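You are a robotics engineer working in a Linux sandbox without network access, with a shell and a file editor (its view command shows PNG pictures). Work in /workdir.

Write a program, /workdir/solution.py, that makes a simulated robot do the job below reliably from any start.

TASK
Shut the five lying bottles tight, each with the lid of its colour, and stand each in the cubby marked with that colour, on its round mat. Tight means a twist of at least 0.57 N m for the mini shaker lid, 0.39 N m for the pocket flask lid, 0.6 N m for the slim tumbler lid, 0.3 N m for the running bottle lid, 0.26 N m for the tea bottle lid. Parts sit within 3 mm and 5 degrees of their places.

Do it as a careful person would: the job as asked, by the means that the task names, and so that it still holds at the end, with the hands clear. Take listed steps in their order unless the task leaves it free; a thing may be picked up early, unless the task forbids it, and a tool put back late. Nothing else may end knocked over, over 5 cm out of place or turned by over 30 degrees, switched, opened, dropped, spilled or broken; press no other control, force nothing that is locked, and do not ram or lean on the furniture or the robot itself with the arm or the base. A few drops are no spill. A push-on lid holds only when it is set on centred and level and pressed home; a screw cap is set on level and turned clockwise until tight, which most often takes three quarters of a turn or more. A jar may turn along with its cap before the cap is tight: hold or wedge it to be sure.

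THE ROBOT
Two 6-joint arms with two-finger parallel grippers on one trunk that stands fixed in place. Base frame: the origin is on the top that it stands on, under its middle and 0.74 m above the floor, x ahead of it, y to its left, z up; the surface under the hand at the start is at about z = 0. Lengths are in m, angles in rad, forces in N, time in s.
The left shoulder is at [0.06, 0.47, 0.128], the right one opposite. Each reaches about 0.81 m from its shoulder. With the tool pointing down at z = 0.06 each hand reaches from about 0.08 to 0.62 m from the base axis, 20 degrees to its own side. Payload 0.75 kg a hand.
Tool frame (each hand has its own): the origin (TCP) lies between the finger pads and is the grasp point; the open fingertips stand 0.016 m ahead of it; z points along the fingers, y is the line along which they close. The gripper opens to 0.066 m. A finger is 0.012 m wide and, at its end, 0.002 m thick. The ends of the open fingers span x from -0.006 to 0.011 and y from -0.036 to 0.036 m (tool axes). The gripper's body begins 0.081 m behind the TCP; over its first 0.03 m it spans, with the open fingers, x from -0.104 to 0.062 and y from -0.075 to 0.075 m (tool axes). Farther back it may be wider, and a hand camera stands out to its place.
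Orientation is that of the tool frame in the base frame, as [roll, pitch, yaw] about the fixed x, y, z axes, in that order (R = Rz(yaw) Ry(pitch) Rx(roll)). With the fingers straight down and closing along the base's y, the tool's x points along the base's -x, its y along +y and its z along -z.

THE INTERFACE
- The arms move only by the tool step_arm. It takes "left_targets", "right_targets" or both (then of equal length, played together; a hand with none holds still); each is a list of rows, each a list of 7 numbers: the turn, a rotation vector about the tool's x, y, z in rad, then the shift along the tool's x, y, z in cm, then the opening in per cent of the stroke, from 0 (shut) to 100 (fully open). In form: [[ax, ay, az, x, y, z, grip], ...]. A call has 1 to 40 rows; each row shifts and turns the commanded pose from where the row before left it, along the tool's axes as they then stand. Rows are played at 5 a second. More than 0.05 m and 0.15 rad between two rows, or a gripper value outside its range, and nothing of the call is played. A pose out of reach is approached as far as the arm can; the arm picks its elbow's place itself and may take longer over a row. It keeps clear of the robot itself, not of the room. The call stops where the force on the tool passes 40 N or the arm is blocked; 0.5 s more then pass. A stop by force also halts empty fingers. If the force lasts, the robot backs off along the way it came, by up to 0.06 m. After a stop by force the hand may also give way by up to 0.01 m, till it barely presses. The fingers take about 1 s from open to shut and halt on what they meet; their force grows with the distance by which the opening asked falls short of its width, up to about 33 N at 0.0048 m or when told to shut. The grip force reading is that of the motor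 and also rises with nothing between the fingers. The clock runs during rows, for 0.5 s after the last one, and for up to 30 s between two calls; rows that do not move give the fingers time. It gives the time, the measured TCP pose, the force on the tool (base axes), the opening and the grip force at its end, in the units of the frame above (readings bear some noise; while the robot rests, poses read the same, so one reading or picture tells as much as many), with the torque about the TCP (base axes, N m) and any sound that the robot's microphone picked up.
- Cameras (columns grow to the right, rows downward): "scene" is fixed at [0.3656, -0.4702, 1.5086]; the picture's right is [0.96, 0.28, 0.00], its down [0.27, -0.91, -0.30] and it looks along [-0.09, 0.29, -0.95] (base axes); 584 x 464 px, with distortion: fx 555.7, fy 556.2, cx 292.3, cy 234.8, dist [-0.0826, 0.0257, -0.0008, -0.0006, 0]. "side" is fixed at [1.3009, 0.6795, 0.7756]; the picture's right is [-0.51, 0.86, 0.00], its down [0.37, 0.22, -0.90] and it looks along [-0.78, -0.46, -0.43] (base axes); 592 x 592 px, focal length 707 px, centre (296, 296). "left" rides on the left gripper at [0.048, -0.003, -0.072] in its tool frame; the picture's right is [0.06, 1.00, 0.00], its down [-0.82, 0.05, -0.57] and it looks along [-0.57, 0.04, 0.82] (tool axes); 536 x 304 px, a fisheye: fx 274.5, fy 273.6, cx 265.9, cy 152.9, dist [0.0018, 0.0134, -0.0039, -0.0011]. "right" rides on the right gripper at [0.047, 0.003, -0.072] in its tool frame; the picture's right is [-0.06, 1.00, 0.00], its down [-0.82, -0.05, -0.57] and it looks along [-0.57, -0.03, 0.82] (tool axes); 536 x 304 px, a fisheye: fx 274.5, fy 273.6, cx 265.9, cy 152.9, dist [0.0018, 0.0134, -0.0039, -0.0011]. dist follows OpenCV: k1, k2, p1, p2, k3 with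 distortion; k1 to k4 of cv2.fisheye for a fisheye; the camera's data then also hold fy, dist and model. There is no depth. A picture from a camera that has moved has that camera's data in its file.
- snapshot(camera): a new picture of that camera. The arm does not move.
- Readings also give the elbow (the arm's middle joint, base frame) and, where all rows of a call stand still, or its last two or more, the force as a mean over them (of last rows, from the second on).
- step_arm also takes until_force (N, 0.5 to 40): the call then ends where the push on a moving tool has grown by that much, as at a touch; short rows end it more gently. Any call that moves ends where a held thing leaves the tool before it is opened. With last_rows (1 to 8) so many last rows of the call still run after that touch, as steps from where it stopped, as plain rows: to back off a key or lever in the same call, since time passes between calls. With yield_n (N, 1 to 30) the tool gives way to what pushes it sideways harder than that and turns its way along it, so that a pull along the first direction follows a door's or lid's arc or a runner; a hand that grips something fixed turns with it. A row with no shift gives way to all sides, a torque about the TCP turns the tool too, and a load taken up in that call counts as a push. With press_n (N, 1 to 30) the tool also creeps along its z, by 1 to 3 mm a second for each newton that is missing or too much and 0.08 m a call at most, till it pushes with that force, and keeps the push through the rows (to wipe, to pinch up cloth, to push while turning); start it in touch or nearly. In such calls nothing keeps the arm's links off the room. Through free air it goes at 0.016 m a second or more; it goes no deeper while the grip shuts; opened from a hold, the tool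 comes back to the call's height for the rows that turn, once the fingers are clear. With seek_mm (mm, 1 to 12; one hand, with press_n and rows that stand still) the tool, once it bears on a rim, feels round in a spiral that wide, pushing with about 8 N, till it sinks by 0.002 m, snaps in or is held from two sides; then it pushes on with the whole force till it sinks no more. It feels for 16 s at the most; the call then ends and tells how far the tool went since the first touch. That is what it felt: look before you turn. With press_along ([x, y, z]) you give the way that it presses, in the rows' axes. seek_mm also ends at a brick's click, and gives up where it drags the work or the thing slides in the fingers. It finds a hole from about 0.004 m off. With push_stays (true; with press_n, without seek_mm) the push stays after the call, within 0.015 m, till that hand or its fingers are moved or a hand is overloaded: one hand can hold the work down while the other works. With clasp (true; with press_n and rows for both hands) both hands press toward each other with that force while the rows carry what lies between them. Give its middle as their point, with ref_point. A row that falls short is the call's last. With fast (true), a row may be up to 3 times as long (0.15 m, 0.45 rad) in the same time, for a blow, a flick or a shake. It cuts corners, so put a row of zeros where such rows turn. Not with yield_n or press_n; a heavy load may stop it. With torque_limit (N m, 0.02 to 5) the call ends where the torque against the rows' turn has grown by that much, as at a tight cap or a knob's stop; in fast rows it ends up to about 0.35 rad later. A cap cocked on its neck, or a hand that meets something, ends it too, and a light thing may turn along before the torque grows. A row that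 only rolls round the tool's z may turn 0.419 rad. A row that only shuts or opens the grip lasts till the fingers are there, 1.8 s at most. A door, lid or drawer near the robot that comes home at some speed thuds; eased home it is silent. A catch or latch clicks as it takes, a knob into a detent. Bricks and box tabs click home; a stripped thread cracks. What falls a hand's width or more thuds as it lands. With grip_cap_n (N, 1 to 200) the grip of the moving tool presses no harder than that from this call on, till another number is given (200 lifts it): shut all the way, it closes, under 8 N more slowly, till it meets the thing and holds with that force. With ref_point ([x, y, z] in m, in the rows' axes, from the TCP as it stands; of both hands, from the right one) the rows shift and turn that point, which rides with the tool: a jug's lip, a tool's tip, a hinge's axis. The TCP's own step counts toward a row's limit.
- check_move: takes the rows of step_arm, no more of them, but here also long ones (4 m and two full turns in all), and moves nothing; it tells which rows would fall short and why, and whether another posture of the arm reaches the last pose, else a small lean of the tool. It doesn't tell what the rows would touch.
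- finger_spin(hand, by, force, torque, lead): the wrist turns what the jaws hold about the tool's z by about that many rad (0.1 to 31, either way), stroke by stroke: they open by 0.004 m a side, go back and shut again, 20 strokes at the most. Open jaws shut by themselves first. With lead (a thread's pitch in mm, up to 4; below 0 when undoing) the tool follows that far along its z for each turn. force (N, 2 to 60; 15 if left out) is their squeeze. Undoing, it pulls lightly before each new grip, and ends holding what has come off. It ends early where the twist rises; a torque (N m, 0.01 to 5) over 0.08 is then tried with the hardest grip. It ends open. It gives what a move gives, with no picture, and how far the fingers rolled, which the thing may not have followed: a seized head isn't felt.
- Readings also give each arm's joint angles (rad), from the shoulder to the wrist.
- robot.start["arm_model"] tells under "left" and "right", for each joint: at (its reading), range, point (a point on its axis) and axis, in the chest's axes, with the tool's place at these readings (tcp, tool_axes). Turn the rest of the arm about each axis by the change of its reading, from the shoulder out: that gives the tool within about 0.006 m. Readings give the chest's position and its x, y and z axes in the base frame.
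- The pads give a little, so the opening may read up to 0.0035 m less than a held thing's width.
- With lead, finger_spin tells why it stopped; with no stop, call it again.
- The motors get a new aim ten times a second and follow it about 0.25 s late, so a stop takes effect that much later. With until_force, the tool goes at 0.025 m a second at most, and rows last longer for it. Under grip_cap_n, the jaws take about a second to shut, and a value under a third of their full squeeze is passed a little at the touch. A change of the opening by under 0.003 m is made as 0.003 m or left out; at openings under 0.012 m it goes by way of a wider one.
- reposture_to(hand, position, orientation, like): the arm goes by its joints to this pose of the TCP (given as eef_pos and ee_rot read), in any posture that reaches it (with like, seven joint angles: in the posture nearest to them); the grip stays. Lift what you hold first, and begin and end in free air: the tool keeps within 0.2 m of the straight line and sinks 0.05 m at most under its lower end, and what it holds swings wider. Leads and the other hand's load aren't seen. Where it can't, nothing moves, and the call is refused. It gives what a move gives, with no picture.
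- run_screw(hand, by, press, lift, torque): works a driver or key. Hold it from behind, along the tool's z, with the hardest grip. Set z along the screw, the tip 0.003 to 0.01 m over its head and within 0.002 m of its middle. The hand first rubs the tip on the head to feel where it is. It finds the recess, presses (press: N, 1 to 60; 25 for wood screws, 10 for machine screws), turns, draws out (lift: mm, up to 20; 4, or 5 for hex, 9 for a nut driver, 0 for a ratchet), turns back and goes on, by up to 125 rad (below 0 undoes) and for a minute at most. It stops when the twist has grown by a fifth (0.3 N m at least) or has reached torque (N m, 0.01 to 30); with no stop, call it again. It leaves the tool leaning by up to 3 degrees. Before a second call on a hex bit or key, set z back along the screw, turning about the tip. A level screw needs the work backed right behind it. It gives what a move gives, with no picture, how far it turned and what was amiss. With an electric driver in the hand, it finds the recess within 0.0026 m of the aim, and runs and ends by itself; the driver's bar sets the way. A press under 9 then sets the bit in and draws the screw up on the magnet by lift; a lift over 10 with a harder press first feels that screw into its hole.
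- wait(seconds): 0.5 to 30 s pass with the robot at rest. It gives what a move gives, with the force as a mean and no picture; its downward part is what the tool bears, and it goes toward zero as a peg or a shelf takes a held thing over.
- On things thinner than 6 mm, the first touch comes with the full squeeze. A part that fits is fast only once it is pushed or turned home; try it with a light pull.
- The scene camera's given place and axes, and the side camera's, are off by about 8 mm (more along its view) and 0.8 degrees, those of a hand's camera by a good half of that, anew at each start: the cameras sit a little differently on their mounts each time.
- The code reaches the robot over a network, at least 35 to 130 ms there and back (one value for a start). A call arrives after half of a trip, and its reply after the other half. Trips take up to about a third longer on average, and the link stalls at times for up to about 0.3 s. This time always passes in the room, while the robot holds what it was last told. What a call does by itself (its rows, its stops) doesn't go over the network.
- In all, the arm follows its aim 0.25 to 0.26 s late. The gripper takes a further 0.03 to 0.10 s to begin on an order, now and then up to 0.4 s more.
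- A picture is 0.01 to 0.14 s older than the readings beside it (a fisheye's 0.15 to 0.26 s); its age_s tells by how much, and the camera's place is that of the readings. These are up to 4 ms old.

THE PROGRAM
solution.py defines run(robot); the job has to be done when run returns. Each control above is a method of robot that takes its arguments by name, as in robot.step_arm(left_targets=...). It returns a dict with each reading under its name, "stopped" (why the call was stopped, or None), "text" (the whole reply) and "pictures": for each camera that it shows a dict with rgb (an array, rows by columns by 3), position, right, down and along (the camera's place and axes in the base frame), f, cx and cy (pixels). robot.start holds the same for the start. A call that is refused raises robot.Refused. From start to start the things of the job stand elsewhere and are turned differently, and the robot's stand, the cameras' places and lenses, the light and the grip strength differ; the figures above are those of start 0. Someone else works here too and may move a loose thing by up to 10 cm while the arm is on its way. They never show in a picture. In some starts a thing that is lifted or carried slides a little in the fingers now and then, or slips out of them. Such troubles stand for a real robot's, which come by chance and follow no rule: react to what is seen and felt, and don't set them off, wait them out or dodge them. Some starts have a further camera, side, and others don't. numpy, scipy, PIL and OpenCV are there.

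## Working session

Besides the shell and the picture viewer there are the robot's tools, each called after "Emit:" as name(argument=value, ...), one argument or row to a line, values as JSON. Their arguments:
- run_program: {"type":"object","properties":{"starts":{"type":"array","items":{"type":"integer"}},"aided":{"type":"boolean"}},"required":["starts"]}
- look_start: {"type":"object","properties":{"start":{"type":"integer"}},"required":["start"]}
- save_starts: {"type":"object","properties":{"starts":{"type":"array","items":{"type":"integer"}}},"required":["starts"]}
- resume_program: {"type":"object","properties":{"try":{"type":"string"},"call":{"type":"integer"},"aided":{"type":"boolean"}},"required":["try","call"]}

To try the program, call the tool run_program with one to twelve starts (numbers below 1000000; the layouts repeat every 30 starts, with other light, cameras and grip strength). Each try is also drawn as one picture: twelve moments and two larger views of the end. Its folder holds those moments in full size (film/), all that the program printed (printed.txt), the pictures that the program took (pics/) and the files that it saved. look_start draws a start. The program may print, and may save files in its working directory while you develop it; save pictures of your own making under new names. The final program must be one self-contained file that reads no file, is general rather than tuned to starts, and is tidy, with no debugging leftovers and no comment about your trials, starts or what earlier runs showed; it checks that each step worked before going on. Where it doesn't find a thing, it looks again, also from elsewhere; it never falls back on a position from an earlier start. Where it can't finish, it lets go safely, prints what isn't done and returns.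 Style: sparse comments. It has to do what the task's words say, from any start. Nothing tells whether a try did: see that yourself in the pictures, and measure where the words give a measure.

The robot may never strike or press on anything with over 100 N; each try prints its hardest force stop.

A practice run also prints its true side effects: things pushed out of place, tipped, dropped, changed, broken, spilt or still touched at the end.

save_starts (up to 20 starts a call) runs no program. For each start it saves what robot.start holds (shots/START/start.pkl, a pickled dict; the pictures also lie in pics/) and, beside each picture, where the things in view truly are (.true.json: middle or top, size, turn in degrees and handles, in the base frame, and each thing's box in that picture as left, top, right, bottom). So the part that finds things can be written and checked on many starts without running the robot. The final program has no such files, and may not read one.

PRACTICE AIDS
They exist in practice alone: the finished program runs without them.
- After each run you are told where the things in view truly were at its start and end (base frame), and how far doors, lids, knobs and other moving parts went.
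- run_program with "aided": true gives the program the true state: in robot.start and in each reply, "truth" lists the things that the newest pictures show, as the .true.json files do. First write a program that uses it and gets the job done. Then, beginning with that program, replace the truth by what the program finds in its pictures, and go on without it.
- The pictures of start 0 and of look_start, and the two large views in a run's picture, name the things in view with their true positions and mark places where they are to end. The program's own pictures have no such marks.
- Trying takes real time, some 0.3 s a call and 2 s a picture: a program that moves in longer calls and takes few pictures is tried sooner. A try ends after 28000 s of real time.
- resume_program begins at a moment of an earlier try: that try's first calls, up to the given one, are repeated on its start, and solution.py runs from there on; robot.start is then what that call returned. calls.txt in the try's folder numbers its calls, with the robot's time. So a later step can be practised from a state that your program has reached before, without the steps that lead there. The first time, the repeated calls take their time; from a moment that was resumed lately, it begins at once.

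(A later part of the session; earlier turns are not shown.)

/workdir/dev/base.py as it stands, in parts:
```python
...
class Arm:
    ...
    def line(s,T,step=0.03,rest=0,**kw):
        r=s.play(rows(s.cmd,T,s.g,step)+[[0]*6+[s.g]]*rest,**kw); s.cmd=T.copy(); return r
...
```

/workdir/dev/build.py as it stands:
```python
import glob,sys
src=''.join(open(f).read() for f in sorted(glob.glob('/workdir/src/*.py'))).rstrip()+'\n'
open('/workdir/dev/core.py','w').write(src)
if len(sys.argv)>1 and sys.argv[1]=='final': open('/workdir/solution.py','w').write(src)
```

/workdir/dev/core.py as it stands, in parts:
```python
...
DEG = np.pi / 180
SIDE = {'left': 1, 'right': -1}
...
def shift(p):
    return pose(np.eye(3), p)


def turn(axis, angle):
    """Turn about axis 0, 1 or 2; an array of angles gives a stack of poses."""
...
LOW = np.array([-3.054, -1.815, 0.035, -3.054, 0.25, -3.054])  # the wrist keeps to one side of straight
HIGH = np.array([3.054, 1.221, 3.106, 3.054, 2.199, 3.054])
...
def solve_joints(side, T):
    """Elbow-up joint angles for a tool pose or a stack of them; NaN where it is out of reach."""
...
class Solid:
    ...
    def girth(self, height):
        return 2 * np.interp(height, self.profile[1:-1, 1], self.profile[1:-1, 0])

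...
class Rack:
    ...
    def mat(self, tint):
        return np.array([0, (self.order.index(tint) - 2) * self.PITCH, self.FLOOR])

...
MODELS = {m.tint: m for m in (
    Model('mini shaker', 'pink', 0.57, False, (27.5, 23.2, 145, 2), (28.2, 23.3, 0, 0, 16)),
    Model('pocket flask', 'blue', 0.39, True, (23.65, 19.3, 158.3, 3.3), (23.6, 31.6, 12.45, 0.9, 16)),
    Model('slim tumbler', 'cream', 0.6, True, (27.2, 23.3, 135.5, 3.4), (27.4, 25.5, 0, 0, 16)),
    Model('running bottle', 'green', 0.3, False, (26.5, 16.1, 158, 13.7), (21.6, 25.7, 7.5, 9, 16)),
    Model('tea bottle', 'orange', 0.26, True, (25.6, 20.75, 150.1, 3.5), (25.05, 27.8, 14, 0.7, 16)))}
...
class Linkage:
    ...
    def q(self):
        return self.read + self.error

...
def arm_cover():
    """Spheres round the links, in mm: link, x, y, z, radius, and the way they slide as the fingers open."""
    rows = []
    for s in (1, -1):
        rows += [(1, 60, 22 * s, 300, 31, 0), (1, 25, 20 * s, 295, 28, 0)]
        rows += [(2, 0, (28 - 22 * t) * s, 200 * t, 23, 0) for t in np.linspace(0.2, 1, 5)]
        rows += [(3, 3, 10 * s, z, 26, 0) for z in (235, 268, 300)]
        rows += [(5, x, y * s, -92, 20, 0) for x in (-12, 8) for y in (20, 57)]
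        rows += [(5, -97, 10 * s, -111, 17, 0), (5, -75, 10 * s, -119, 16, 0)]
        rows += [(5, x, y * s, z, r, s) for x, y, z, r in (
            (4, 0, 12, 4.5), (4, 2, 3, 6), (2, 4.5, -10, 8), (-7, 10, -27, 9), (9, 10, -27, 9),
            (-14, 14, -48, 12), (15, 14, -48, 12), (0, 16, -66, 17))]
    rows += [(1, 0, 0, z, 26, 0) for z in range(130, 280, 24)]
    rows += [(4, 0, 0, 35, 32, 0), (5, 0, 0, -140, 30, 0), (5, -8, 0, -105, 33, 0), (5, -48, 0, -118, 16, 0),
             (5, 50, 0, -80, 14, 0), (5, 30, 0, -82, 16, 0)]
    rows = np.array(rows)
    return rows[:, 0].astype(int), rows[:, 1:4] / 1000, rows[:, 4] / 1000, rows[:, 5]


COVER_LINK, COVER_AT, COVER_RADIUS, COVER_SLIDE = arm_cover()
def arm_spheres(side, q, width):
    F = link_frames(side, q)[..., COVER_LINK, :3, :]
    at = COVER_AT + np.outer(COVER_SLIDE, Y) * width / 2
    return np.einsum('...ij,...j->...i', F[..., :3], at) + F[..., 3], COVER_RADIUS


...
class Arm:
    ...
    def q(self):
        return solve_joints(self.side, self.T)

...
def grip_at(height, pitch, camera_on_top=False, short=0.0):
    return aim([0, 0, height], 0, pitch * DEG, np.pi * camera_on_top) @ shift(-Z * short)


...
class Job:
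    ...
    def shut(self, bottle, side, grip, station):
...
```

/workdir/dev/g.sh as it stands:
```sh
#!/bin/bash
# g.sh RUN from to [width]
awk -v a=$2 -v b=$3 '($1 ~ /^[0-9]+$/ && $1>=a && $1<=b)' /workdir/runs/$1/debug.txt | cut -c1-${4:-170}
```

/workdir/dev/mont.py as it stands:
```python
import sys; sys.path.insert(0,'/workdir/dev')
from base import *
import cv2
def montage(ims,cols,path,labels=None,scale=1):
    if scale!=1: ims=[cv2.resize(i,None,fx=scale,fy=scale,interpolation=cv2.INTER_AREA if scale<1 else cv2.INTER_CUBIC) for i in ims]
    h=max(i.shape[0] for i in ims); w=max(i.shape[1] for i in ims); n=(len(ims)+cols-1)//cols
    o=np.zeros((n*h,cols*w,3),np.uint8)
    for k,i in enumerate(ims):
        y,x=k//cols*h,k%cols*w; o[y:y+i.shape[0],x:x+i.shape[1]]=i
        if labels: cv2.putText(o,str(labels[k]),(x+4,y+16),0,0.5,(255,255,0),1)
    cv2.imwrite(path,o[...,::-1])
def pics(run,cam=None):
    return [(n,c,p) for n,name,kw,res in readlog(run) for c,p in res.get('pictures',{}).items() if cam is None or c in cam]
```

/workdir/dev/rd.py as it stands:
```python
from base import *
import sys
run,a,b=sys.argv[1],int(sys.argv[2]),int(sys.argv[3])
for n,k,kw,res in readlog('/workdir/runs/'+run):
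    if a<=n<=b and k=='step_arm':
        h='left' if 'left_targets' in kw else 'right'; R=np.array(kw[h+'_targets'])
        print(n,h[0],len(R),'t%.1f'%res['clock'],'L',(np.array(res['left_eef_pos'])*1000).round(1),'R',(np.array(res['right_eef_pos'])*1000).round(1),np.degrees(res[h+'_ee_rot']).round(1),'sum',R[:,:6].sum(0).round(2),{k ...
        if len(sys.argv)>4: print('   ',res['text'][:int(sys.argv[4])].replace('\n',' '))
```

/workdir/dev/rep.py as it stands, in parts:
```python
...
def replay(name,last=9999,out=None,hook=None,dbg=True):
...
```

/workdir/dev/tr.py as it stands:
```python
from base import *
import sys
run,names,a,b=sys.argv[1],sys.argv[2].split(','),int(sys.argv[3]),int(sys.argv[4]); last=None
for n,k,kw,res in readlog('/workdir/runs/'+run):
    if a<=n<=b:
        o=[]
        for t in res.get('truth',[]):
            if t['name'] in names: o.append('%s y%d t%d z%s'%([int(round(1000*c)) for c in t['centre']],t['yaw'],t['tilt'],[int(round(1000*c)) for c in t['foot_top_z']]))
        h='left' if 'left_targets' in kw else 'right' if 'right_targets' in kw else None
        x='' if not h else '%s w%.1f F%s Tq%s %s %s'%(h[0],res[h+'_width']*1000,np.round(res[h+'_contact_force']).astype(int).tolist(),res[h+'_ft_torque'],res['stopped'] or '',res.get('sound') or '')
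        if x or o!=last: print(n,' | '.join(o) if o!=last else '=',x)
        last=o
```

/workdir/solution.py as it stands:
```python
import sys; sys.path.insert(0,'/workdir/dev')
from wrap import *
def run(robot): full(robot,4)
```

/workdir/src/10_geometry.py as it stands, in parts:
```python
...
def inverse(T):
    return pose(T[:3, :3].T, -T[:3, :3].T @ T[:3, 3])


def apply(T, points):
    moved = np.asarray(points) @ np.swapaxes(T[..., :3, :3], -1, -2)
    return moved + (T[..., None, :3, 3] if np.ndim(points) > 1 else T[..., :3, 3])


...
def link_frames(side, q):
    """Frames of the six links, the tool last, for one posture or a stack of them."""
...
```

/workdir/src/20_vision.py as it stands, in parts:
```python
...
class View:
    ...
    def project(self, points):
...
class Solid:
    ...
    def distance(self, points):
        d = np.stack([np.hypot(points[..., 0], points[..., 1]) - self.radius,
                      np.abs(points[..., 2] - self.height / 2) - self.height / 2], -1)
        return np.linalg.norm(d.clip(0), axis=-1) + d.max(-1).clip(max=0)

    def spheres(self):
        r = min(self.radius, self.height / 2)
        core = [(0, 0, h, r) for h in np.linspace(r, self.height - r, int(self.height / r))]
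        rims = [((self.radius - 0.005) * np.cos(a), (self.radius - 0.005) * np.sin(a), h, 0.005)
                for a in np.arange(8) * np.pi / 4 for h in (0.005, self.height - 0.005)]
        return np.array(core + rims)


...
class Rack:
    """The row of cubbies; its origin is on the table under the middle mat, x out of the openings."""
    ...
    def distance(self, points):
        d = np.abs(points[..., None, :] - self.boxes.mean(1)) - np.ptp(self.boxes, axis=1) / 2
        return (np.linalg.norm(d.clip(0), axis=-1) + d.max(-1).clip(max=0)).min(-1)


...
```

View /workdir/pics/m.png

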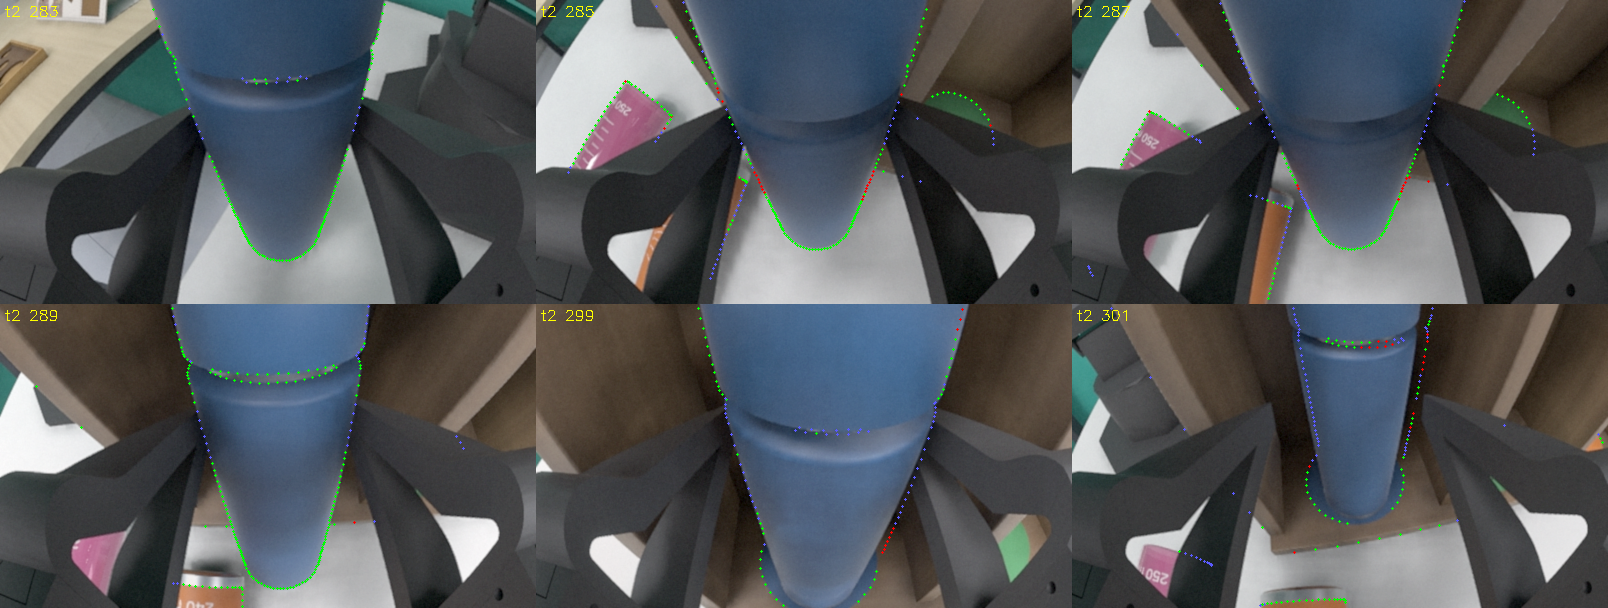

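```bash
cd /workdir/dev; export OMP_NUM_THREADS=1; ./g.sh 018_start6 603 613 | grep glide; python3 rd.py 018_start6 608 613; python3 - <<'EOF'
from rep import *
job,rec=replay('018_start6',613,dbg=False); w=job.world; a=w.arms['right']; c,r=a.spheres(); d=w.rack.shape.distance(apply(inverse(w.rack.T),c))-r
k=np.argsort(d)[:4]; print(a.q.round(2),[(COVER_LINK[i],COVER_AT[i]*1000,round(d[i]*1000,1),(apply(inverse(w.rack.T),c[i])*1000).round()) for i in k])
EOF
grep -E "STEP|shutting|Setback" ../runs/018_start4/debug.txt | cut -c1-100; cat t10.py
```

```text
606   glide r [ 2.   0.9  0.8  0.1 -0.1 -0.3] q3 0.99
608   glide r [ 1.  -0.1 -1.4 -0.   0.   0.2] q3 1.01
609   glide r [ 0.4  7.  14.3  1.9  0.1 -0. ] q3 1.03
611   glide r [ 4.6  4.1 11.8  2.  -0.4 -0.8] q3 1.05
612   glide r [ 3.5  0.9 11.5  1.2 -0.1 -0.6] q3 1.05
608 r 3 t1106.0 L [275.5 551.5 297.1] R [265.4  40.3  52.2] [ 177.7    0.1 -175.9] sum [-0.02 -0.01 -0.01  0.16  0.11 -0.78] 
609 r 7 t1108.0 L [275.4 551.5 297.1] R [265.   47.1  38. ] [ 175.8    0.1 -176.2] sum [ 0.02  0.01  0.01  0.17 -0.31  4.23] 
611 r 4 t1109.6 L [275.4 551.5 297.1] R [269.5  44.4  35.6] [ 175.7    0.7 -176.9] sum [ 0.03 -0.   -0.    0.1  -0.73  1.39] 
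612 r 4 t1111.0 L [275.3 551.6 297.1] R [268.5  41.   35.1] [ 176.5    0.3 -176.8] sum [ 0.03  0.01 -0.02  0.5  -0.44  1.17] 
613 r 4 t1112.4 L [275.3 551.5 297.1] R [269.   41.2  35.3] [ 176.4    0.4 -176.5] sum [ 0.02  0.   -0.01  0.36 -0.09  1.15] 
[1.2 0.8 1.1 0.  1.3 1.2] [(np.int64(1), array([  0.,   0., 178.]), np.float64(12.3), array([ -51., -356.,  257.])), (np.int64(2), array([  0. ,  10.4, 160. ]), np.float64(12.5), array([ 47., -91., 267.])), (np.int64(3), array([  3.,  10., 235.]), np.float64(15.8), array([ 75., -24., 247.])), (np.int64(2), array([  0.,   6., 200.]), np.float64(16.0), array([ 66., -57., 258.]))]
19 shutting 0.0172597144205229
19 STEP shut pocket flask left 53.6
78 Setback: the right hand did not get hold of the pocket flask lid
98 shutting -1
98 STEP move pocket flask left 220.4
120 shutting 0.017436644528426044
120 STEP shut pocket flask left 258.8
162 STEP shelve pocket flask right 329.4
194 shutting -1
194 STEP move mini shaker lid left 382.3
215 shutting 0.016736761655591247
215 STEP shut mini shaker right 417.2
292 STEP shelve mini shaker left 553.5
364 shutting -1
364 STEP move running bottle lid left 653.4
384 shutting 0.008139185086864141
384 STEP shut running bottle left 693.5
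489 STEP shelve running bottle right 881.7
533 Setback: the running bottle is not where it should be
552 shutting -1
552 STEP move slim tumbler lid left 989.1
573 shutting -1
573 STEP move tea bottle lid left 1020.8
594 shutting -1
594 STEP move slim tumbler lid left 1053.0
613 shutting -1
613 STEP move tea bottle lid left 1082.2
630 shutting -1
630 STEP move slim tumbler lid left 1112.6
650 shutting -1
650 STEP move tea bottle lid left 1145.6
669 shutting -1
669 Setback: nothing more is in sight and within reach
688 shutting -1
688 Setback: nothing more is in sight and within reach
from core import *
np.set_printoptions(precision=0,suppress=True,linewidth=200)
class F: pass
order=['blue','green','orange','pink','cream']
m=MODELS['orange']
for rx,ry in ((.214,0),(.214,.05),(.164,0),(.164,.05)):
    rack=F(); rack.T=shift([rx,ry,0]); rack.shape=Rack(order); p=apply(rack.T,rack.shape.mat('orange'))
    print(rx,ry,'pitch 10..45')
    for h in (.1,.115,.125,.142,.15,.157):
      row=[]
      for pitch in range(10,46,5):
        best=-99
        for short in (.004,.009):
            G=grip_at(h,pitch,True,short); cam=m.shut.distance(apply(G,np.array([.048,0,-.072])))
            sp=Space('left',.059,rack,[],None,(inverse(G),m.shut)); T=shift(p)@turn(2,np.arange(170,191,2.5)*DEG)@G
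            best=max(best,sp.rating(T).max()*1000)
        row.append('%5.1f(%2.0f)'%(best,cam*1000))
      print('  ',h,' '.join(row))
```

```bash
cd /workdir/dev; export OMP_NUM_THREADS=1; cat > fa.py <<'EOF'
from rep import *
for n in (609,613,642):
    job,rec=replay('018_start6',n,dbg=False); w=job.world; a=w.arms['right']; F=inverse(w.rack.T)@link_frames('right',a.q)
    z=np.arange(100,311,15)/1000; P=apply(F[2],np.outer(z,Z)); d=w.rack.shape.distance(P); print(n,a.q.round(2),(d*1000).round())
    k=d.argmin(); e=np.array([Rack.FRONT,P[k,1],Rack.TOP]); print(z[k],apply(inverse(F[2]),e)*1000)
    ys=np.arange(-.15,.02,.02); print((apply(inverse(F[2]),np.c_[0*ys+Rack.FRONT,ys,0*ys+Rack.TOP])*1000).round().tolist())
EOF
python3 fa.py; python3 - <<'EOF'
import pickle,cv2,sys
sys.path.insert(0,'/workdir/dev')
from mont import *
import glob
print(sorted(glob.glob('/workdir/runs/018_start6/film/*')))
EOF
```

```text
609 [1.2 0.8 1.  0.  1.3 1.2] [47. 44. 41. 40. 39. 40. 41. 43. 47. 50. 55. 59. 64. 69. 75.]
0.16 [ 34.4  18.5 160.1]
[[46.0, -3.0, 107.0], [42.0, 4.0, 125.0], [38.0, 12.0, 144.0], [34.0, 19.0, 162.0], [30.0, 27.0, 180.0], [26.0, 34.0, 198.0], [22.0, 42.0, 216.0], [18.0, 49.0, 234.0], [14.0, 57.0, 252.0]]
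613 [1.2 0.8 1.1 0.  1.3 1.2] [48. 44. 42. 40. 40. 40. 42. 44. 48. 52. 56. 61. 66. 71. 77.]
0.16 [ 34.4  19.9 159.9]
[[46.0, -1.0, 110.0], [42.0, 6.0, 128.0], [38.0, 14.0, 146.0], [33.0, 22.0, 164.0], [29.0, 29.0, 182.0], [25.0, 37.0, 200.0], [20.0, 45.0, 218.0], [16.0, 52.0, 236.0], [12.0, 60.0, 254.0]]
642 [ 1.2  0.8  1.1 -0.   1.3  1.2] [48. 45. 42. 40. 40. 40. 42. 44. 47. 51. 56. 60. 65. 71. 76.]
0.16 [ 34.9  19.3 160.2]
[[47.0, -2.0, 110.0], [43.0, 6.0, 128.0], [38.0, 13.0, 146.0], [34.0, 21.0, 164.0], [30.0, 29.0, 182.0], [25.0, 36.0, 200.0], [21.0, 44.0, 218.0], [17.0, 51.0, 236.0], [12.0, 59.0, 254.0]]
['/workdir/runs/018_start6/film/00_0s.png', '/workdir/runs/018_start6/film/01_46s.png', '/workdir/runs/018_start6/film/02_94s.png', '/workdir/runs/018_start6/film/03_154s.png', '/workdir/runs/018_start6/film/04_217s.png', '/workdir/runs/018_start6/film/05_308s.png', '/workdir/runs/018_start6/film/06_428s.png', '/workdir/runs/018_start6/film/07_589s.png', '/workdir/runs/018_start6/film/08_809s.png', '/workdir/runs/018_start6/film/09_946s.png', '/workdir/runs/018_start6/film/10_1068s.png', '/workdir/runs/018_start6/film/11_1181s.png']
```

```bash
cd /workdir/dev; export OMP_NUM_THREADS=1; python3 - <<'EOF'
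import cv2
from mont import *
ims=[cv2.imread('/workdir/runs/018_start6/film/%s.png'%n)[...,::-1] for n in ('10_1068s','06_428s')]
print([i.shape for i in ims]); montage([(255*(i/255.)**.5).astype(np.uint8) for i in ims],2,'/workdir/pics/m.png',scale=1.3)
EOF
```

```text
[(400, 640, 3), (400, 640, 3)]
```

View /workdir/pics/m.png

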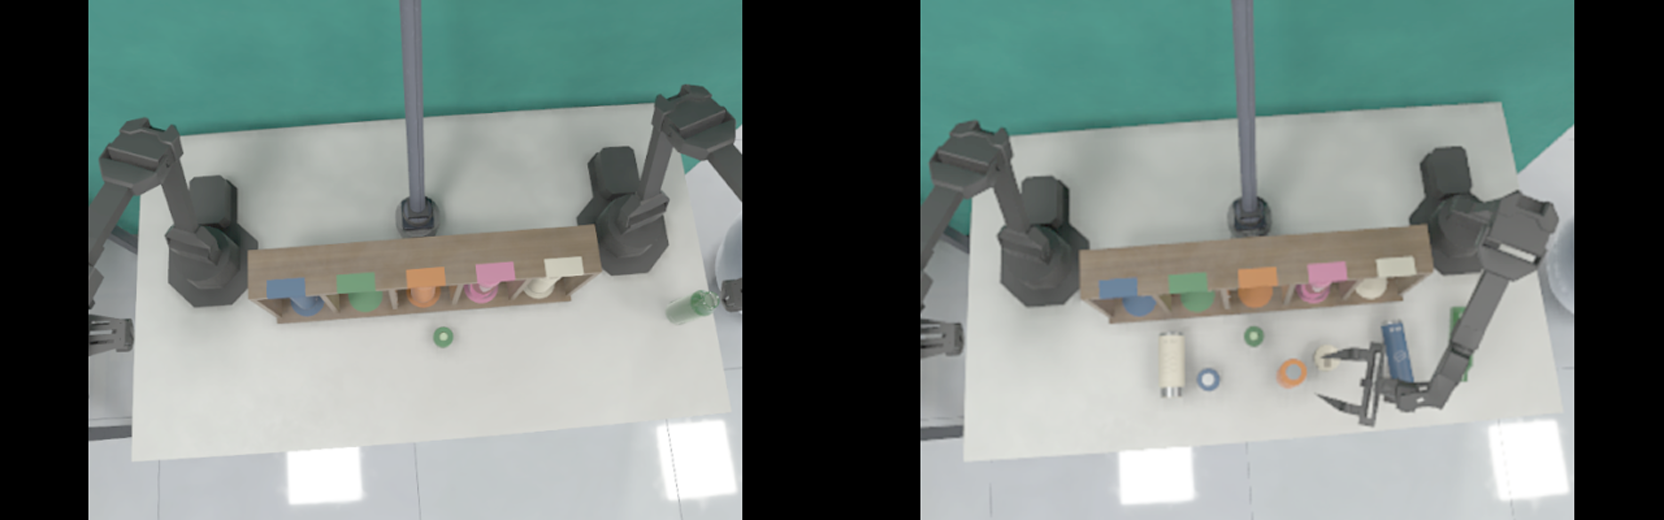

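```bash
cd /workdir/dev; export OMP_NUM_THREADS=1; cat > ov.py <<'EOF'
from rep import *
from mont import montage
ims=[]
for run,n in (('018_start1',696),('018_start1',0)):
    job,rec=replay(run,n,dbg=False); w=job.world; v=w.views['side']; im=cv2.resize((255*(v.rgb/255.)**.45).astype(np.uint8),None,fx=2.6,fy=2.6,interpolation=cv2.INTER_CUBIC)
    for a in w.arms.values():
        c,r=a.spheres(); pc=apply(inverse(w.cameras['side'].T),c); px=v.project(pc)
        for (x,y),rr,z,l in zip(px,r,pc[:,2],COVER_LINK):
            if l in(2,3,4): cv2.circle(im,(int((x+.5)*2.6),int((y+.5)*2.6)),int(rr/z*v.f*2.6),(255,255,0),1)
    ims.append(im[:700])
montage(ims,1,'/workdir/pics/m.png')
EOF
python3 ov.py
```

```text
(no output)
```

View /workdir/pics/m.png

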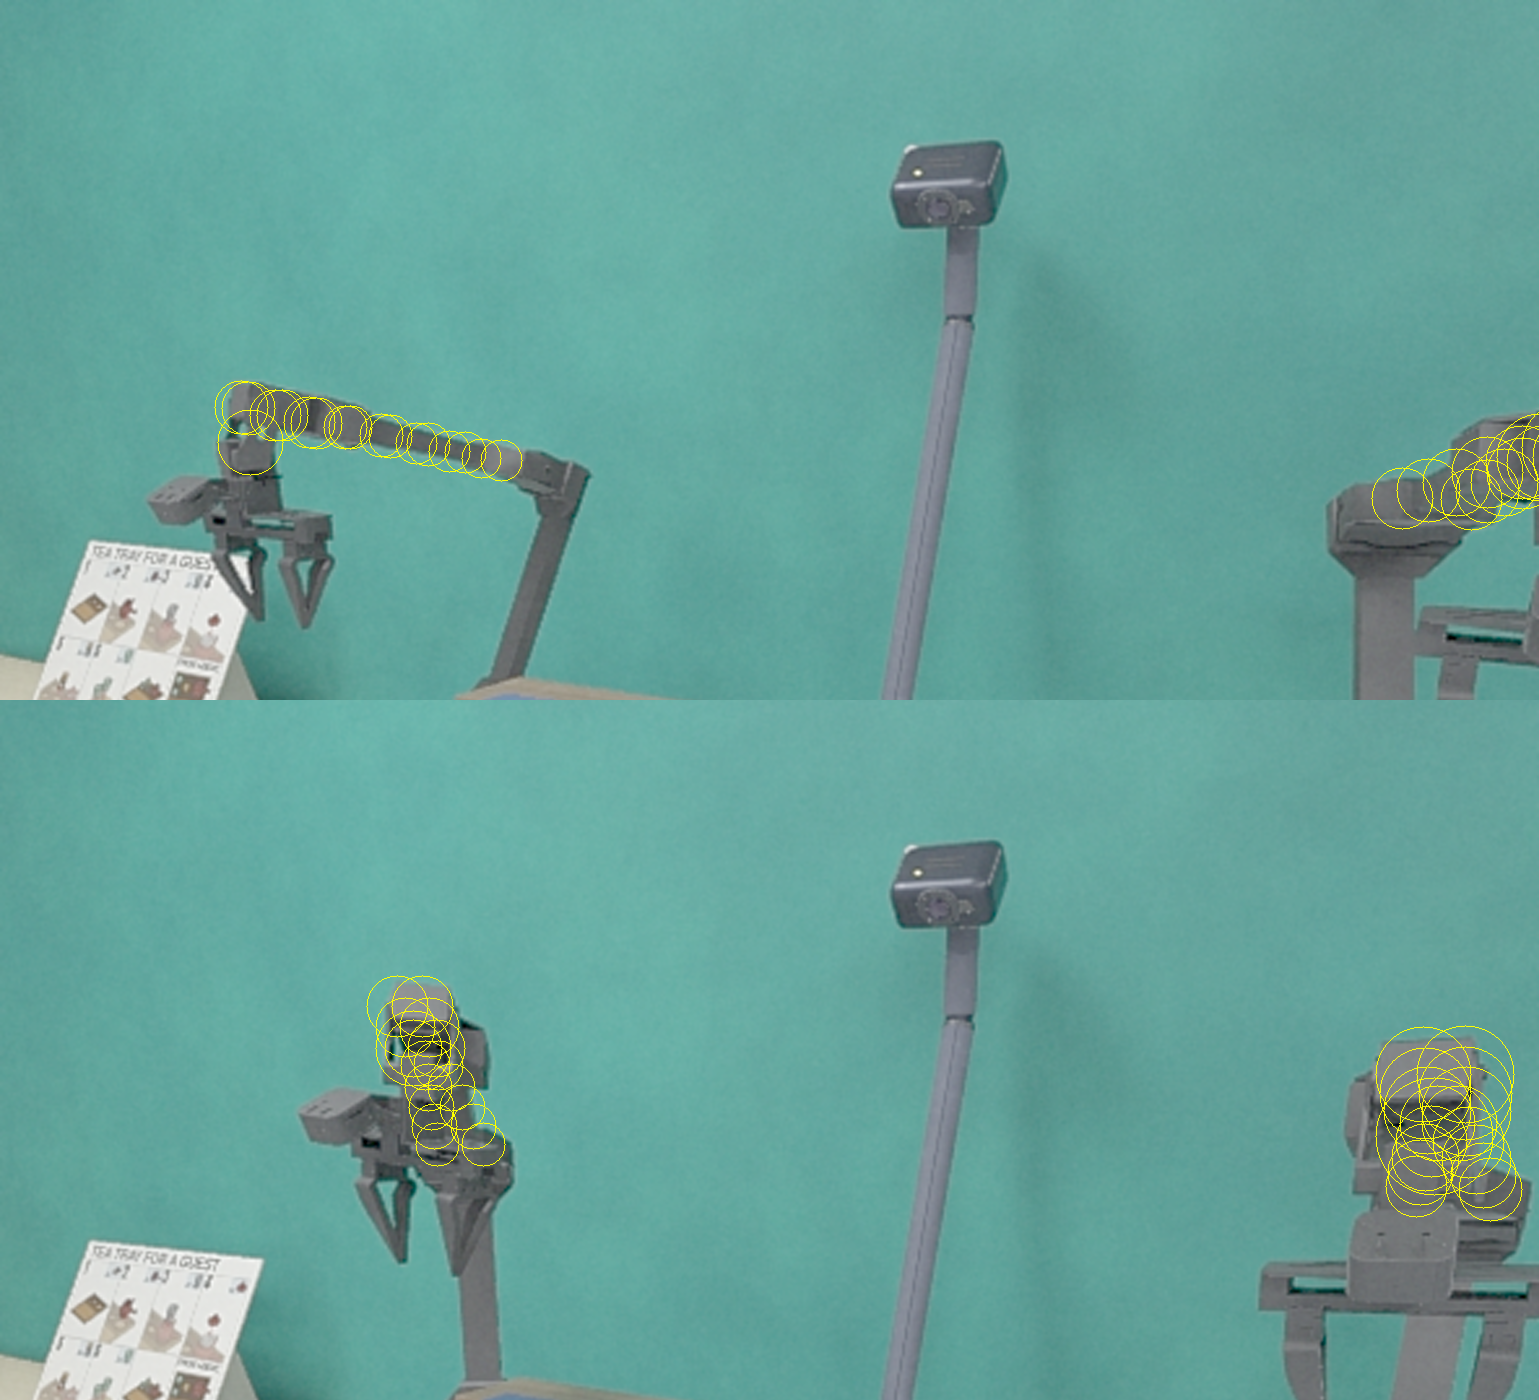

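```bash
cd /workdir/dev; export OMP_NUM_THREADS=1; cat > ov.py <<'EOF'
from rep import *
from mont import montage
ims=[]
for run,n,cam in (('018_start1',696,'side'),('018_start1',0,'side'),('018_start6',4,'scene'),('018_start4',84,'scene')):
    job,rec=replay(run,n,dbg=False); w=job.world; v=w.views[cam]; S=5
    for a in w.arms.values():
        F=inverse(w.cameras[cam].T)@link_frames(a.side,a.q)[2]; c=v.project(apply(F,Z*.18)); x0,y0=np.clip(c-40,0,np.array(v.rgb.shape[1::-1])-80).astype(int)
        im=cv2.resize((255*(v.rgb[y0:y0+80,x0:x0+80]/255.)**.45).astype(np.uint8),None,fx=S,fy=S,interpolation=cv2.INTER_CUBIC)
        B=np.array(list(itertools.product((-.02,.02),(.015*SIDE[a.side],-.045*SIDE[a.side]),(.152,.2)))); px=((v.project(apply(F,B))+.5-[x0,y0])*S).astype(int)
        for i in range(8):
            for j in range(i):
                if (B[i]!=B[j]).sum()==1: cv2.line(im,tuple(map(int,px[i])),tuple(map(int,px[j])),(255,255,0),1)
        ims.append(im)
montage(ims,4,'/workdir/pics/m.png')
EOF
python3 ov.py
```

```text
(no output)
```

View /workdir/pics/m.png

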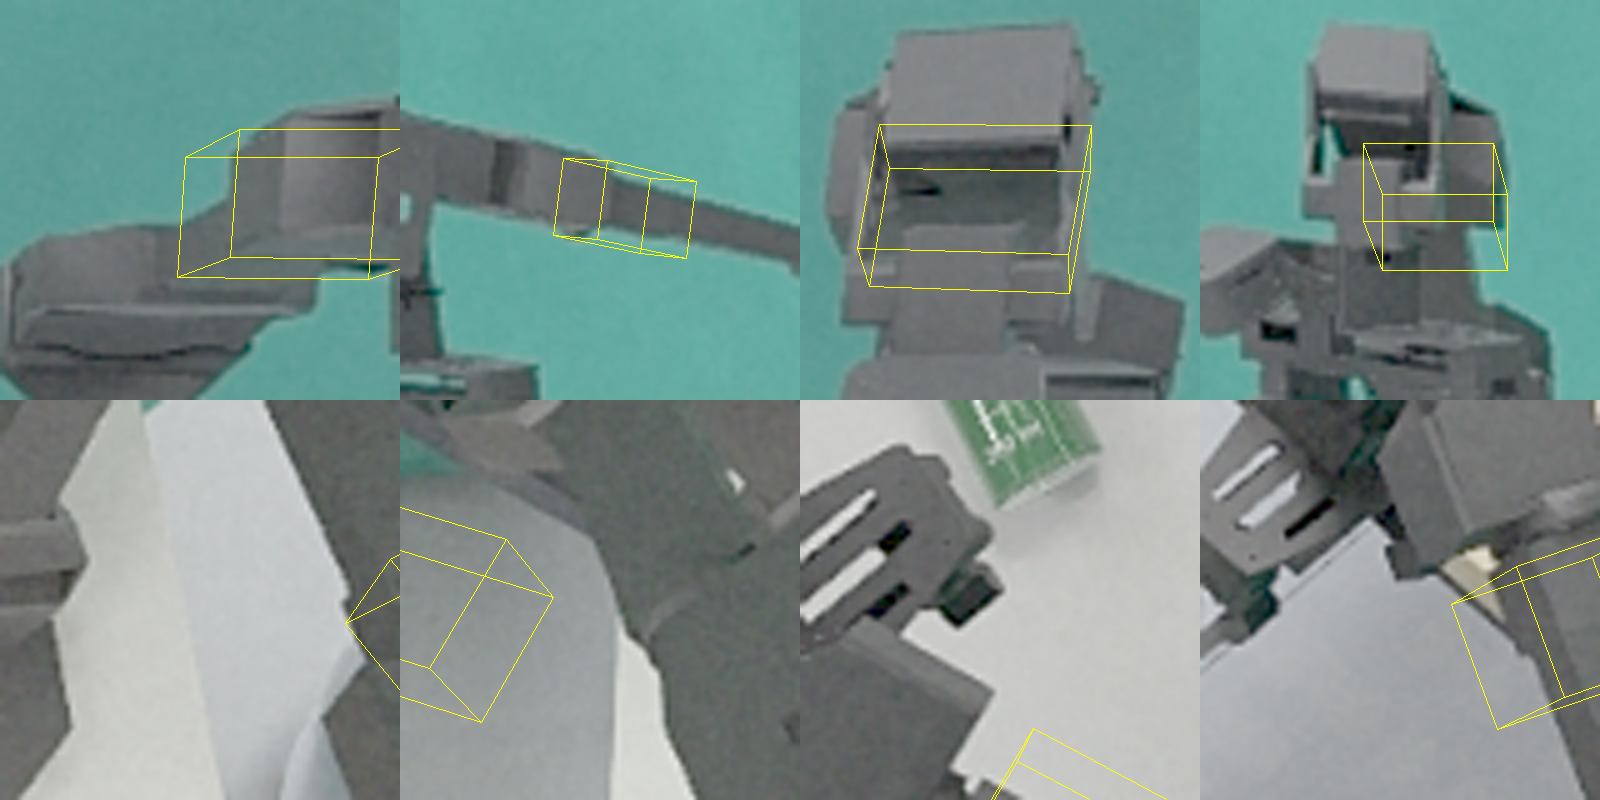

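```bash
cd /workdir; export OMP_NUM_THREADS=1; python3 - <<'EOF'
p='src/40_motion.py'; s=open(p).read()
s=s.replace("""        rows += [(3, 3, 10 * s, z, 26, 0) for z in (235, 268, 300)]
""","""        rows += [(3, 3, 10 * s, z, 26, 0) for z in (235, 268, 300)] + [(3, 8 * s, -31, z, 16, 0) for z in (212, 230)]
""").replace("at = COVER_AT + np.outer(COVER_SLIDE, Y) * width / 2","at = (COVER_AT + np.outer(COVER_SLIDE, Y) * width / 2) * [1, SIDE[side], 1]")
s=s.replace("Spheres round the links, in mm","Spheres round the left arm's links, in mm")
open(p,'w').write(s)
EOF
python3 dev/build.py; cd dev; cat > t10.py <<'EOF'
from core import *
import sys
class F: pass
order=['blue','green','orange','pink','cream']
def parts(side,rack,T,w):
    q=solve_joints(side,T); c,r=arm_spheres(side,q,w); d=rack.shape.distance(apply(inverse(rack.T),c.reshape(-1,3))).reshape(c.shape[:-1])-r
    d=np.minimum(d,c[...,2]-r)+.004*(COVER_SLIDE!=0); k=np.nan_to_num(d,nan=-1).argmin(-1); g=np.nan_to_num(d,nan=-1).min(-1)-.25*np.nan_to_num(.75-q[...,2]).clip(0)**2
    g[~((q>LOW)&(q<HIGH)).all(-1)]=-1
    return g,np.where(COVER_SLIDE[k]!=0,'f',np.where(COVER_AT[k,0]>.025,'c',np.where(COVER_AT[k,2]==-.092,'r',COVER_LINK[k].astype(str)))),q[...,2]
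for tint,side,racks in (('orange','left',((.214,0),(.214,.05),(.164,0))),('green','right',((.214,.05),(.164,.05))),('pink','left',((.214,0),)),('cream','left',((.164,.05),)),('blue','right',((.164,0),))):
  m=MODELS[tint]
  for rx,ry in racks:
    rack=F(); rack.T=shift([rx,ry,0]); rack.shape=Rack(order); p=apply(rack.T,rack.shape.mat(tint))
    print(tint,rx,ry,'pitch 5..35')
    for h in (m.seat-.04,m.seat-.022,m.seat+m.skirt*.3,m.seat+m.skirt*.6):
      row=[]
      for pitch in range(5,36,5):
            G=grip_at(h,pitch,True,.006); cam=m.shut.distance(apply(G,np.array([.048,0,-.072]))); H=np.arange(-12,13,2)
            g,k,q3=parts(side,rack,shift(p)@turn(2,(180+H)*DEG)@G,m.shut.girth(h)+.006); b=g.argmax()
            row.append('%5.1f%s%+3d(%2.0f)'%(g[b]*1000,k[b],H[b],cam*1000))
      print('  %.3f'%h,' '.join(row))
EOF
python3 t10.py
```

```text
orange 0.214 0 pitch 5..35
  0.094 -25.7c+10(48) -15.22+12(43)  -7.92+12(37)  -4.52+12(31)   0.12+10(26)   2.3f +8(22)   4.9f +4(19)
  0.112 -16.22+12(48)  -5.82+12(44)  -3.72+12(41)  -0.62+10(38)   1.8f +8(36)   4.1c +4(35)  -4.1c +0(35)
  0.142  -3.42+12(59)   0.2f+12(59)   1.4f+10(60)   2.6f +8(60)   3.9f +6(62)   1.4c +4(63)  -1.6c +2(65)
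  0.151  -1.42+12(64)   0.72+10(65)   3.02 +8(66)   3.81 +6(68)   3.9f +6(69)   5.3f +4(71)   3.6c +4(73)
orange 0.214 0.05 pitch 5..35
  0.094 -11.91+12(48)  -5.91+12(43)  -1.2f+12(37)   1.31 +8(31)   3.4f +6(26)   6.2f +2(22)   7.3f +0(19)
  0.112  -6.61+12(48)  -0.71+12(44)   0.9f+10(41)   2.81 +6(38)   5.1f +4(36)   4.2c +0(35)  -4.1c +0(35)
  0.142   1.2f+12(59)   2.4f+10(59)   3.5f +8(60)   6.11 +4(60)   7.4c +2(62)   1.5c +0(63)  -1.6c +0(65)
  0.151   1.2f+12(64)   3.01 +8(65)   5.21 +6(66)   6.6f +4(68)   7.5f +2(69)   6.6c +0(71)   3.8c +0(73)
orange 0.164 0 pitch 5..35
  0.094   1.21+10(48)   3.41 +8(43)   5.2f +6(37)   6.1f +4(31)   6.9f +2(26)   7.8f +0(22)   7.3f +0(19)
  0.112   3.2f+10(48)   4.51 +6(44)   5.81 +4(41)   7.21 +2(38)   8.61 +0(36)   4.2c +0(35)  -4.1c +0(35)
  0.142   7.61 +6(59)   8.01 +4(59)   8.31 +2(60)   8.7f +2(60)   7.4c +0(62)   1.5c +0(63)  -1.6c +0(65)
  0.151   8.3f +6(64)   9.3f +4(65)  10.11 +2(66)  10.11 +0(68)   9.4f +0(69)   6.6c +0(71)   3.8c +0(73)
green 0.214 0.05 pitch 5..35
  0.102   4.9f -8(47)   7.02 -4(42)   9.0f -2(36)   9.6f +0(30)   8.1f +0(24)   6.9f +0(18)   4.8c +0(14)
  0.120   7.52 -4(47)  10.5f -2(42)  11.3f +0(38)   9.6f +0(34)   8.1f +0(31)   0.5c +0(29)  -7.7c +0(29)
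  0.150  15.5f -2(55)  16.5f +0(54)  15.2f +0(54)  13.8f +0(54)   9.3c +0(55)   5.8c +0(56)   3.6c +0(58)
  0.157  15.5f -2(59)  16.5f +0(59)  15.2f +0(60)  13.8f +0(61)   9.7f +0(62)   5.1f +0(64)   1.3f +0(66)
green 0.164 0.05 pitch 5..35
  0.102  10.65 +0(47)  12.9f +0(42)  11.3f +0(36)   9.6f +0(30)   8.1f +0(24)   6.9f +0(18)   4.8c +0(14)
  0.120  13.4f +0(47)  12.9f +0(42)  11.3f +0(38)   9.6f +0(34)   8.1f +0(31)   0.5c +0(29)  -7.7c +0(29)
  0.150  17.7f +0(55)  16.5f +0(54)  15.2f +0(54)  13.8f +0(54)   9.3c +0(55)   5.8c +0(56)   3.6c +0(58)
  0.157  17.7f +0(59)  16.5f +0(59)  15.2f +0(60)  13.8f +0(61)   9.7f +0(62)   5.1f +0(64)   1.3f +0(66)
pink 0.214 0 pitch 5..35
  0.089  -2.45 +4(45)   8.85 +2(40)  10.5f +0(35)   8.8f +0(30)   7.2f +0(26)   5.9f +0(23)   5.4f +0(22)
  0.107  12.4f +0(46)  12.2f +0(43)  10.5f +0(41)   8.8f +0(39)   7.2f +0(38)   5.9f +0(38)   0.2c +0(40)
  0.136  11.7f +0(59)  11.7f +0(60)  10.0f +0(61)   8.3f +0(62)   6.6f +0(64)  -0.0c +0(66)  -6.4c +0(68)
  0.143  11.7f +0(64)  11.7f +0(65)  10.0f +0(67)   8.3f +0(69)   6.6f +0(71)   1.8c +0(73)  -1.1c +0(75)
cream 0.164 0.05 pitch 5..35
  0.080 -11.95 -4(46)  -0.75 +0(41)  10.8f +0(36)   9.0f +0(30)   7.5f +0(25)   6.2f +0(22)   5.7f +0(21)
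  0.098   6.15 -4(47)  12.4f +0(43)  10.8f +0(40)   9.0f +0(38)   7.5f +0(37)   6.2f +0(37)   5.7f +0(38)
  0.127  12.5f +0(59)  12.3f +0(59)  10.6f +0(60)   8.9f +0(61)   7.3f +0(63)  -0.0c +0(65)  -7.7c +0(67)
  0.135  12.5f +0(64)  12.3f +0(65)  10.6f +0(67)   8.9f +0(68)   7.3f +0(70)  -0.0c +0(72)  -7.0c +0(74)
blue 0.164 0 pitch 5..35
  0.102  10.95 -4(50)  14.9f +0(45)  13.5f +0(39)  12.0f +0(33)  10.7f +0(27)   9.7f +0(21)   4.5c +0(17)
  0.120  16.2f +0(50)  14.9f +0(45)  13.5f +0(41)  12.0f +0(37)   8.8c +0(35)   0.4c +0(33)  -7.7c +0(32)
  0.152  16.3f +0(59)  15.0f +0(59)  13.5f +0(59)  12.1f +0(59)  10.2c +0(60)   7.3c +0(61)   4.0c +0(62)
  0.161  16.3f +0(65)  15.0f +0(65)  13.5f +0(66)  11.1f +0(67)   6.2f +0(68)   1.5f +0(70)  -2.5f +0(72)
```

```bash
cd /workdir/dev; export OMP_NUM_THREADS=1; for r in 017_start0 018_start1 018_start2 018_start4 018_start6; do grep -E "stroke|inch|> screw" ../runs/$r/debug.txt | awk '{ if ($2==">") printf "\n%s %s: ",$1,$5; else if ($2=="stroke") printf "%s(%.2f%s) ",$3,$4,($5=="None"?"":" STOP"); else {$1="";$2=""; printf "%s ",substr($0,1,110)} }'; done | sed 's/  */ /g; s/0\././g' | cut -c1-330; python3 - <<'EOF'
from rep import *
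job,rec=replay('018_start6',576,dbg=False); w=job.world; (c,r),(c2,r2)=[a.spheres() for a in w.arms.values()]
D=cdist(c,c2)-r[:,None]-r2; 
for k in np.argsort(D.ravel())[:3]:
    i,j=np.unravel_index(k,D.shape); print(round(D[i,j]*1000,1),COVER_LINK[i],COVER_AT[i]*1000,COVER_LINK[j],COVER_AT[j]*1000)
b=w.bottles['green']; print((b.shape.distance(apply(inverse(b.T),c2))-r2).min())
EOF
python3 tr.py 018_start6 'running bottle' 568 578
```

```text
70 blS: 1.22(.17) 4.36(.13) 7.49(.16) 9.54(-.11 STOP) [. .21 .31 .2 .36 .53] .1304671110789389 
186 piS: 1.95(.21) 5.09(.22) 8.22(.20) 1.54(-.74 STOP) [ . -.23 .43 .55 .61 .64 .73 .74] .20122887311989449 
304 crS: 1.92(.11) 5.06(.14) 8.2(.18) 1.99(-.66 STOP) [. .07 .27 .19 .42 .31 .56 .6 .65 .68 .72 .67 .44 .42 .47 .68 .85] .11357152760575112 
439 orS: 1.91(.19) 5.05(.18) 8.18(.18) 11.05(-.45 STOP) [. .01 .3 .34] .18006482379939337 
72 piS: 1.92(.09) 5.07(.18) 8.21(.15) 1.97(-.59 STOP) [. .13 .48 .55 .55 .69 .68 .8 ] .08913592331799926 
175 orS: 1.9(.15) 5.05(.16) 8.19(.24) 1.19(-.36 STOP) [ . -.02 .3 .35] .1501888920153145 
310 blS: 1.22(.09) 4.35(.13) 7.49(.13) 1.33(-.35 STOP) [. .21 .3 .45 .34 .38 .41 .23 .38 .33 .34 .37 .33 .4 .44 .52] .08905311710365128 
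429 crS: 1.92(.10) 5.06(.16) 8.2(.14) 1.97(-.22 STOP) [. .34 .45 .66 .7 .52 .8 ] .10174974945958454 
597 grS: 1.23(.13) 4.36(.07) 7.49(.23) 1.64(.21) 13.48(-.43 STOP) [. .27 .34 .38 .47] .07303754252817181 
67 blS: 1.22(.11) 4.35(.16) 7.47(.19) 1.38(-.47 STOP) [. .29 .42 .46 .47 .5 .51] .10985591783421388 
173 crS: 1.92(.16) 5.05(.16) 8.17(.17) 1.98(-.57 STOP) [ . -.21 .44 .49 .57 .45 .66 .71 .58 .76 .32 .42 .37 .36 .37 .49 .83] .1552711519894034 
370 orS: 1.91(.15) 5.06(.16) 8.2(.20) 9.84(-.45 STOP) [ . -. .33 .34 .38] .15353381063509097 
71 blS: 1.25(.20) 
143 blS: .12(-.48 STOP) [ . -.04 .25 .22 .21 .17 .23 .45 .49 .54] .2 
266 piS: 1.9(.18) 5.04(.20) 8.16(.16) 9.06(-.73 STOP) [ . -.1 .44 .5 .58 .69 .74] .15606433956830823 
438 grS: 1.22(.13) 1.25(-.14 STOP) [ . -. .03 .02 -.01 .02 .21 .22 .08 .05 .03 -.01 .01 .01 .01 .04 .27 .38] .12844936892134 4.38(.12) 7.52(.17) 1.65(.23) 13.5(-.47 STOP) [. .07 .37 .41] .11798590378105518 
68 piS: 1.88(.20) 5.01(.16) 8.14(.14) 9.36(-.81 STOP) [ . -.22 .33 .68 .76] .1426776266281404 
184 orS: 1.92(.12) 5.06(.17) 8.19(.18) 11.05(-.29 STOP) [. .22 .29 .31 .37] .1183541693399543 
332 blS: 1.23(.14) 4.37(.15) 7.52(.13) 9.68(-.41 STOP) [. .23 .33 .37 .41 .47 .48 .49 .55] .12792493082496295 
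446 crS: 1.95(.15) 5.08(.21) 8.22(.17) 9.06(-.63 STOP) [. .12 .33 .25 .57 .6 .67 .31 .51 .66 .7 .63 .55 .38 .4 .48 .82] .14705703630660796 
-1.8 5 [ -97.  -10. -111.] 5 [  2.   -4.5 -10. ]
2.8 5 [ -97.  -10. -111.] 5 [  9. -10. -27.]
3.2 5 [ -97.  -10. -111.] 5 [ 4. -2.  3.]
0.03954272265597534
568 [405, -87, 79] y9 t1 z[0, 159] r w42.8 F[-10, -2, 24] Tq[-0.83, -1.37, 0.32]  
570 [399, -91, 79] y8 t0 z[0, 158] r w42.8 F[-3, 26, 18] Tq[-1.76, -1.01, 0.92]  
571 [399, -92, 79] y8 t0 z[0, 158] r w42.8 F[-10, 13, 15] Tq[-1.4, -1.2, 0.99]  
572 [405, -88, 79] y9 t0 z[0, 158] r w64.5 F[-8, 22, 15] Tq[-1.26, -1.3, 0.86]  
573 [402, -95, 101] y9 t3 z[20, 182] r w65.1 F[-10, 13, -12] Tq[-0.49, -0.16, 1.17]  
575 [402, -95, 101] y9 t4 z[20, 183] r w64.8 F[-9, 14, -11] Tq[-0.5, -0.27, 1.12]  
576 [452, -62, 125] y14 t6 z[43, 208] r w65.7 F[4, 4, 2] Tq[0.03, 0.0, 0.09] stopped in row 19 (right hand): the arm was blocked (hand on the other arm); the commanded pose is now the measured one 
577 [452, -62, 125] y14 t6 z[43, 207] r w65.7 F[4, 6, 3] Tq[-0.03, -0.02, 0.06]  
578 [451, -62, 124] y14 t6 z[42, 206] r w65.7 F[7, -1, 5] Tq[0.01, -0.11, -0.12]  
```

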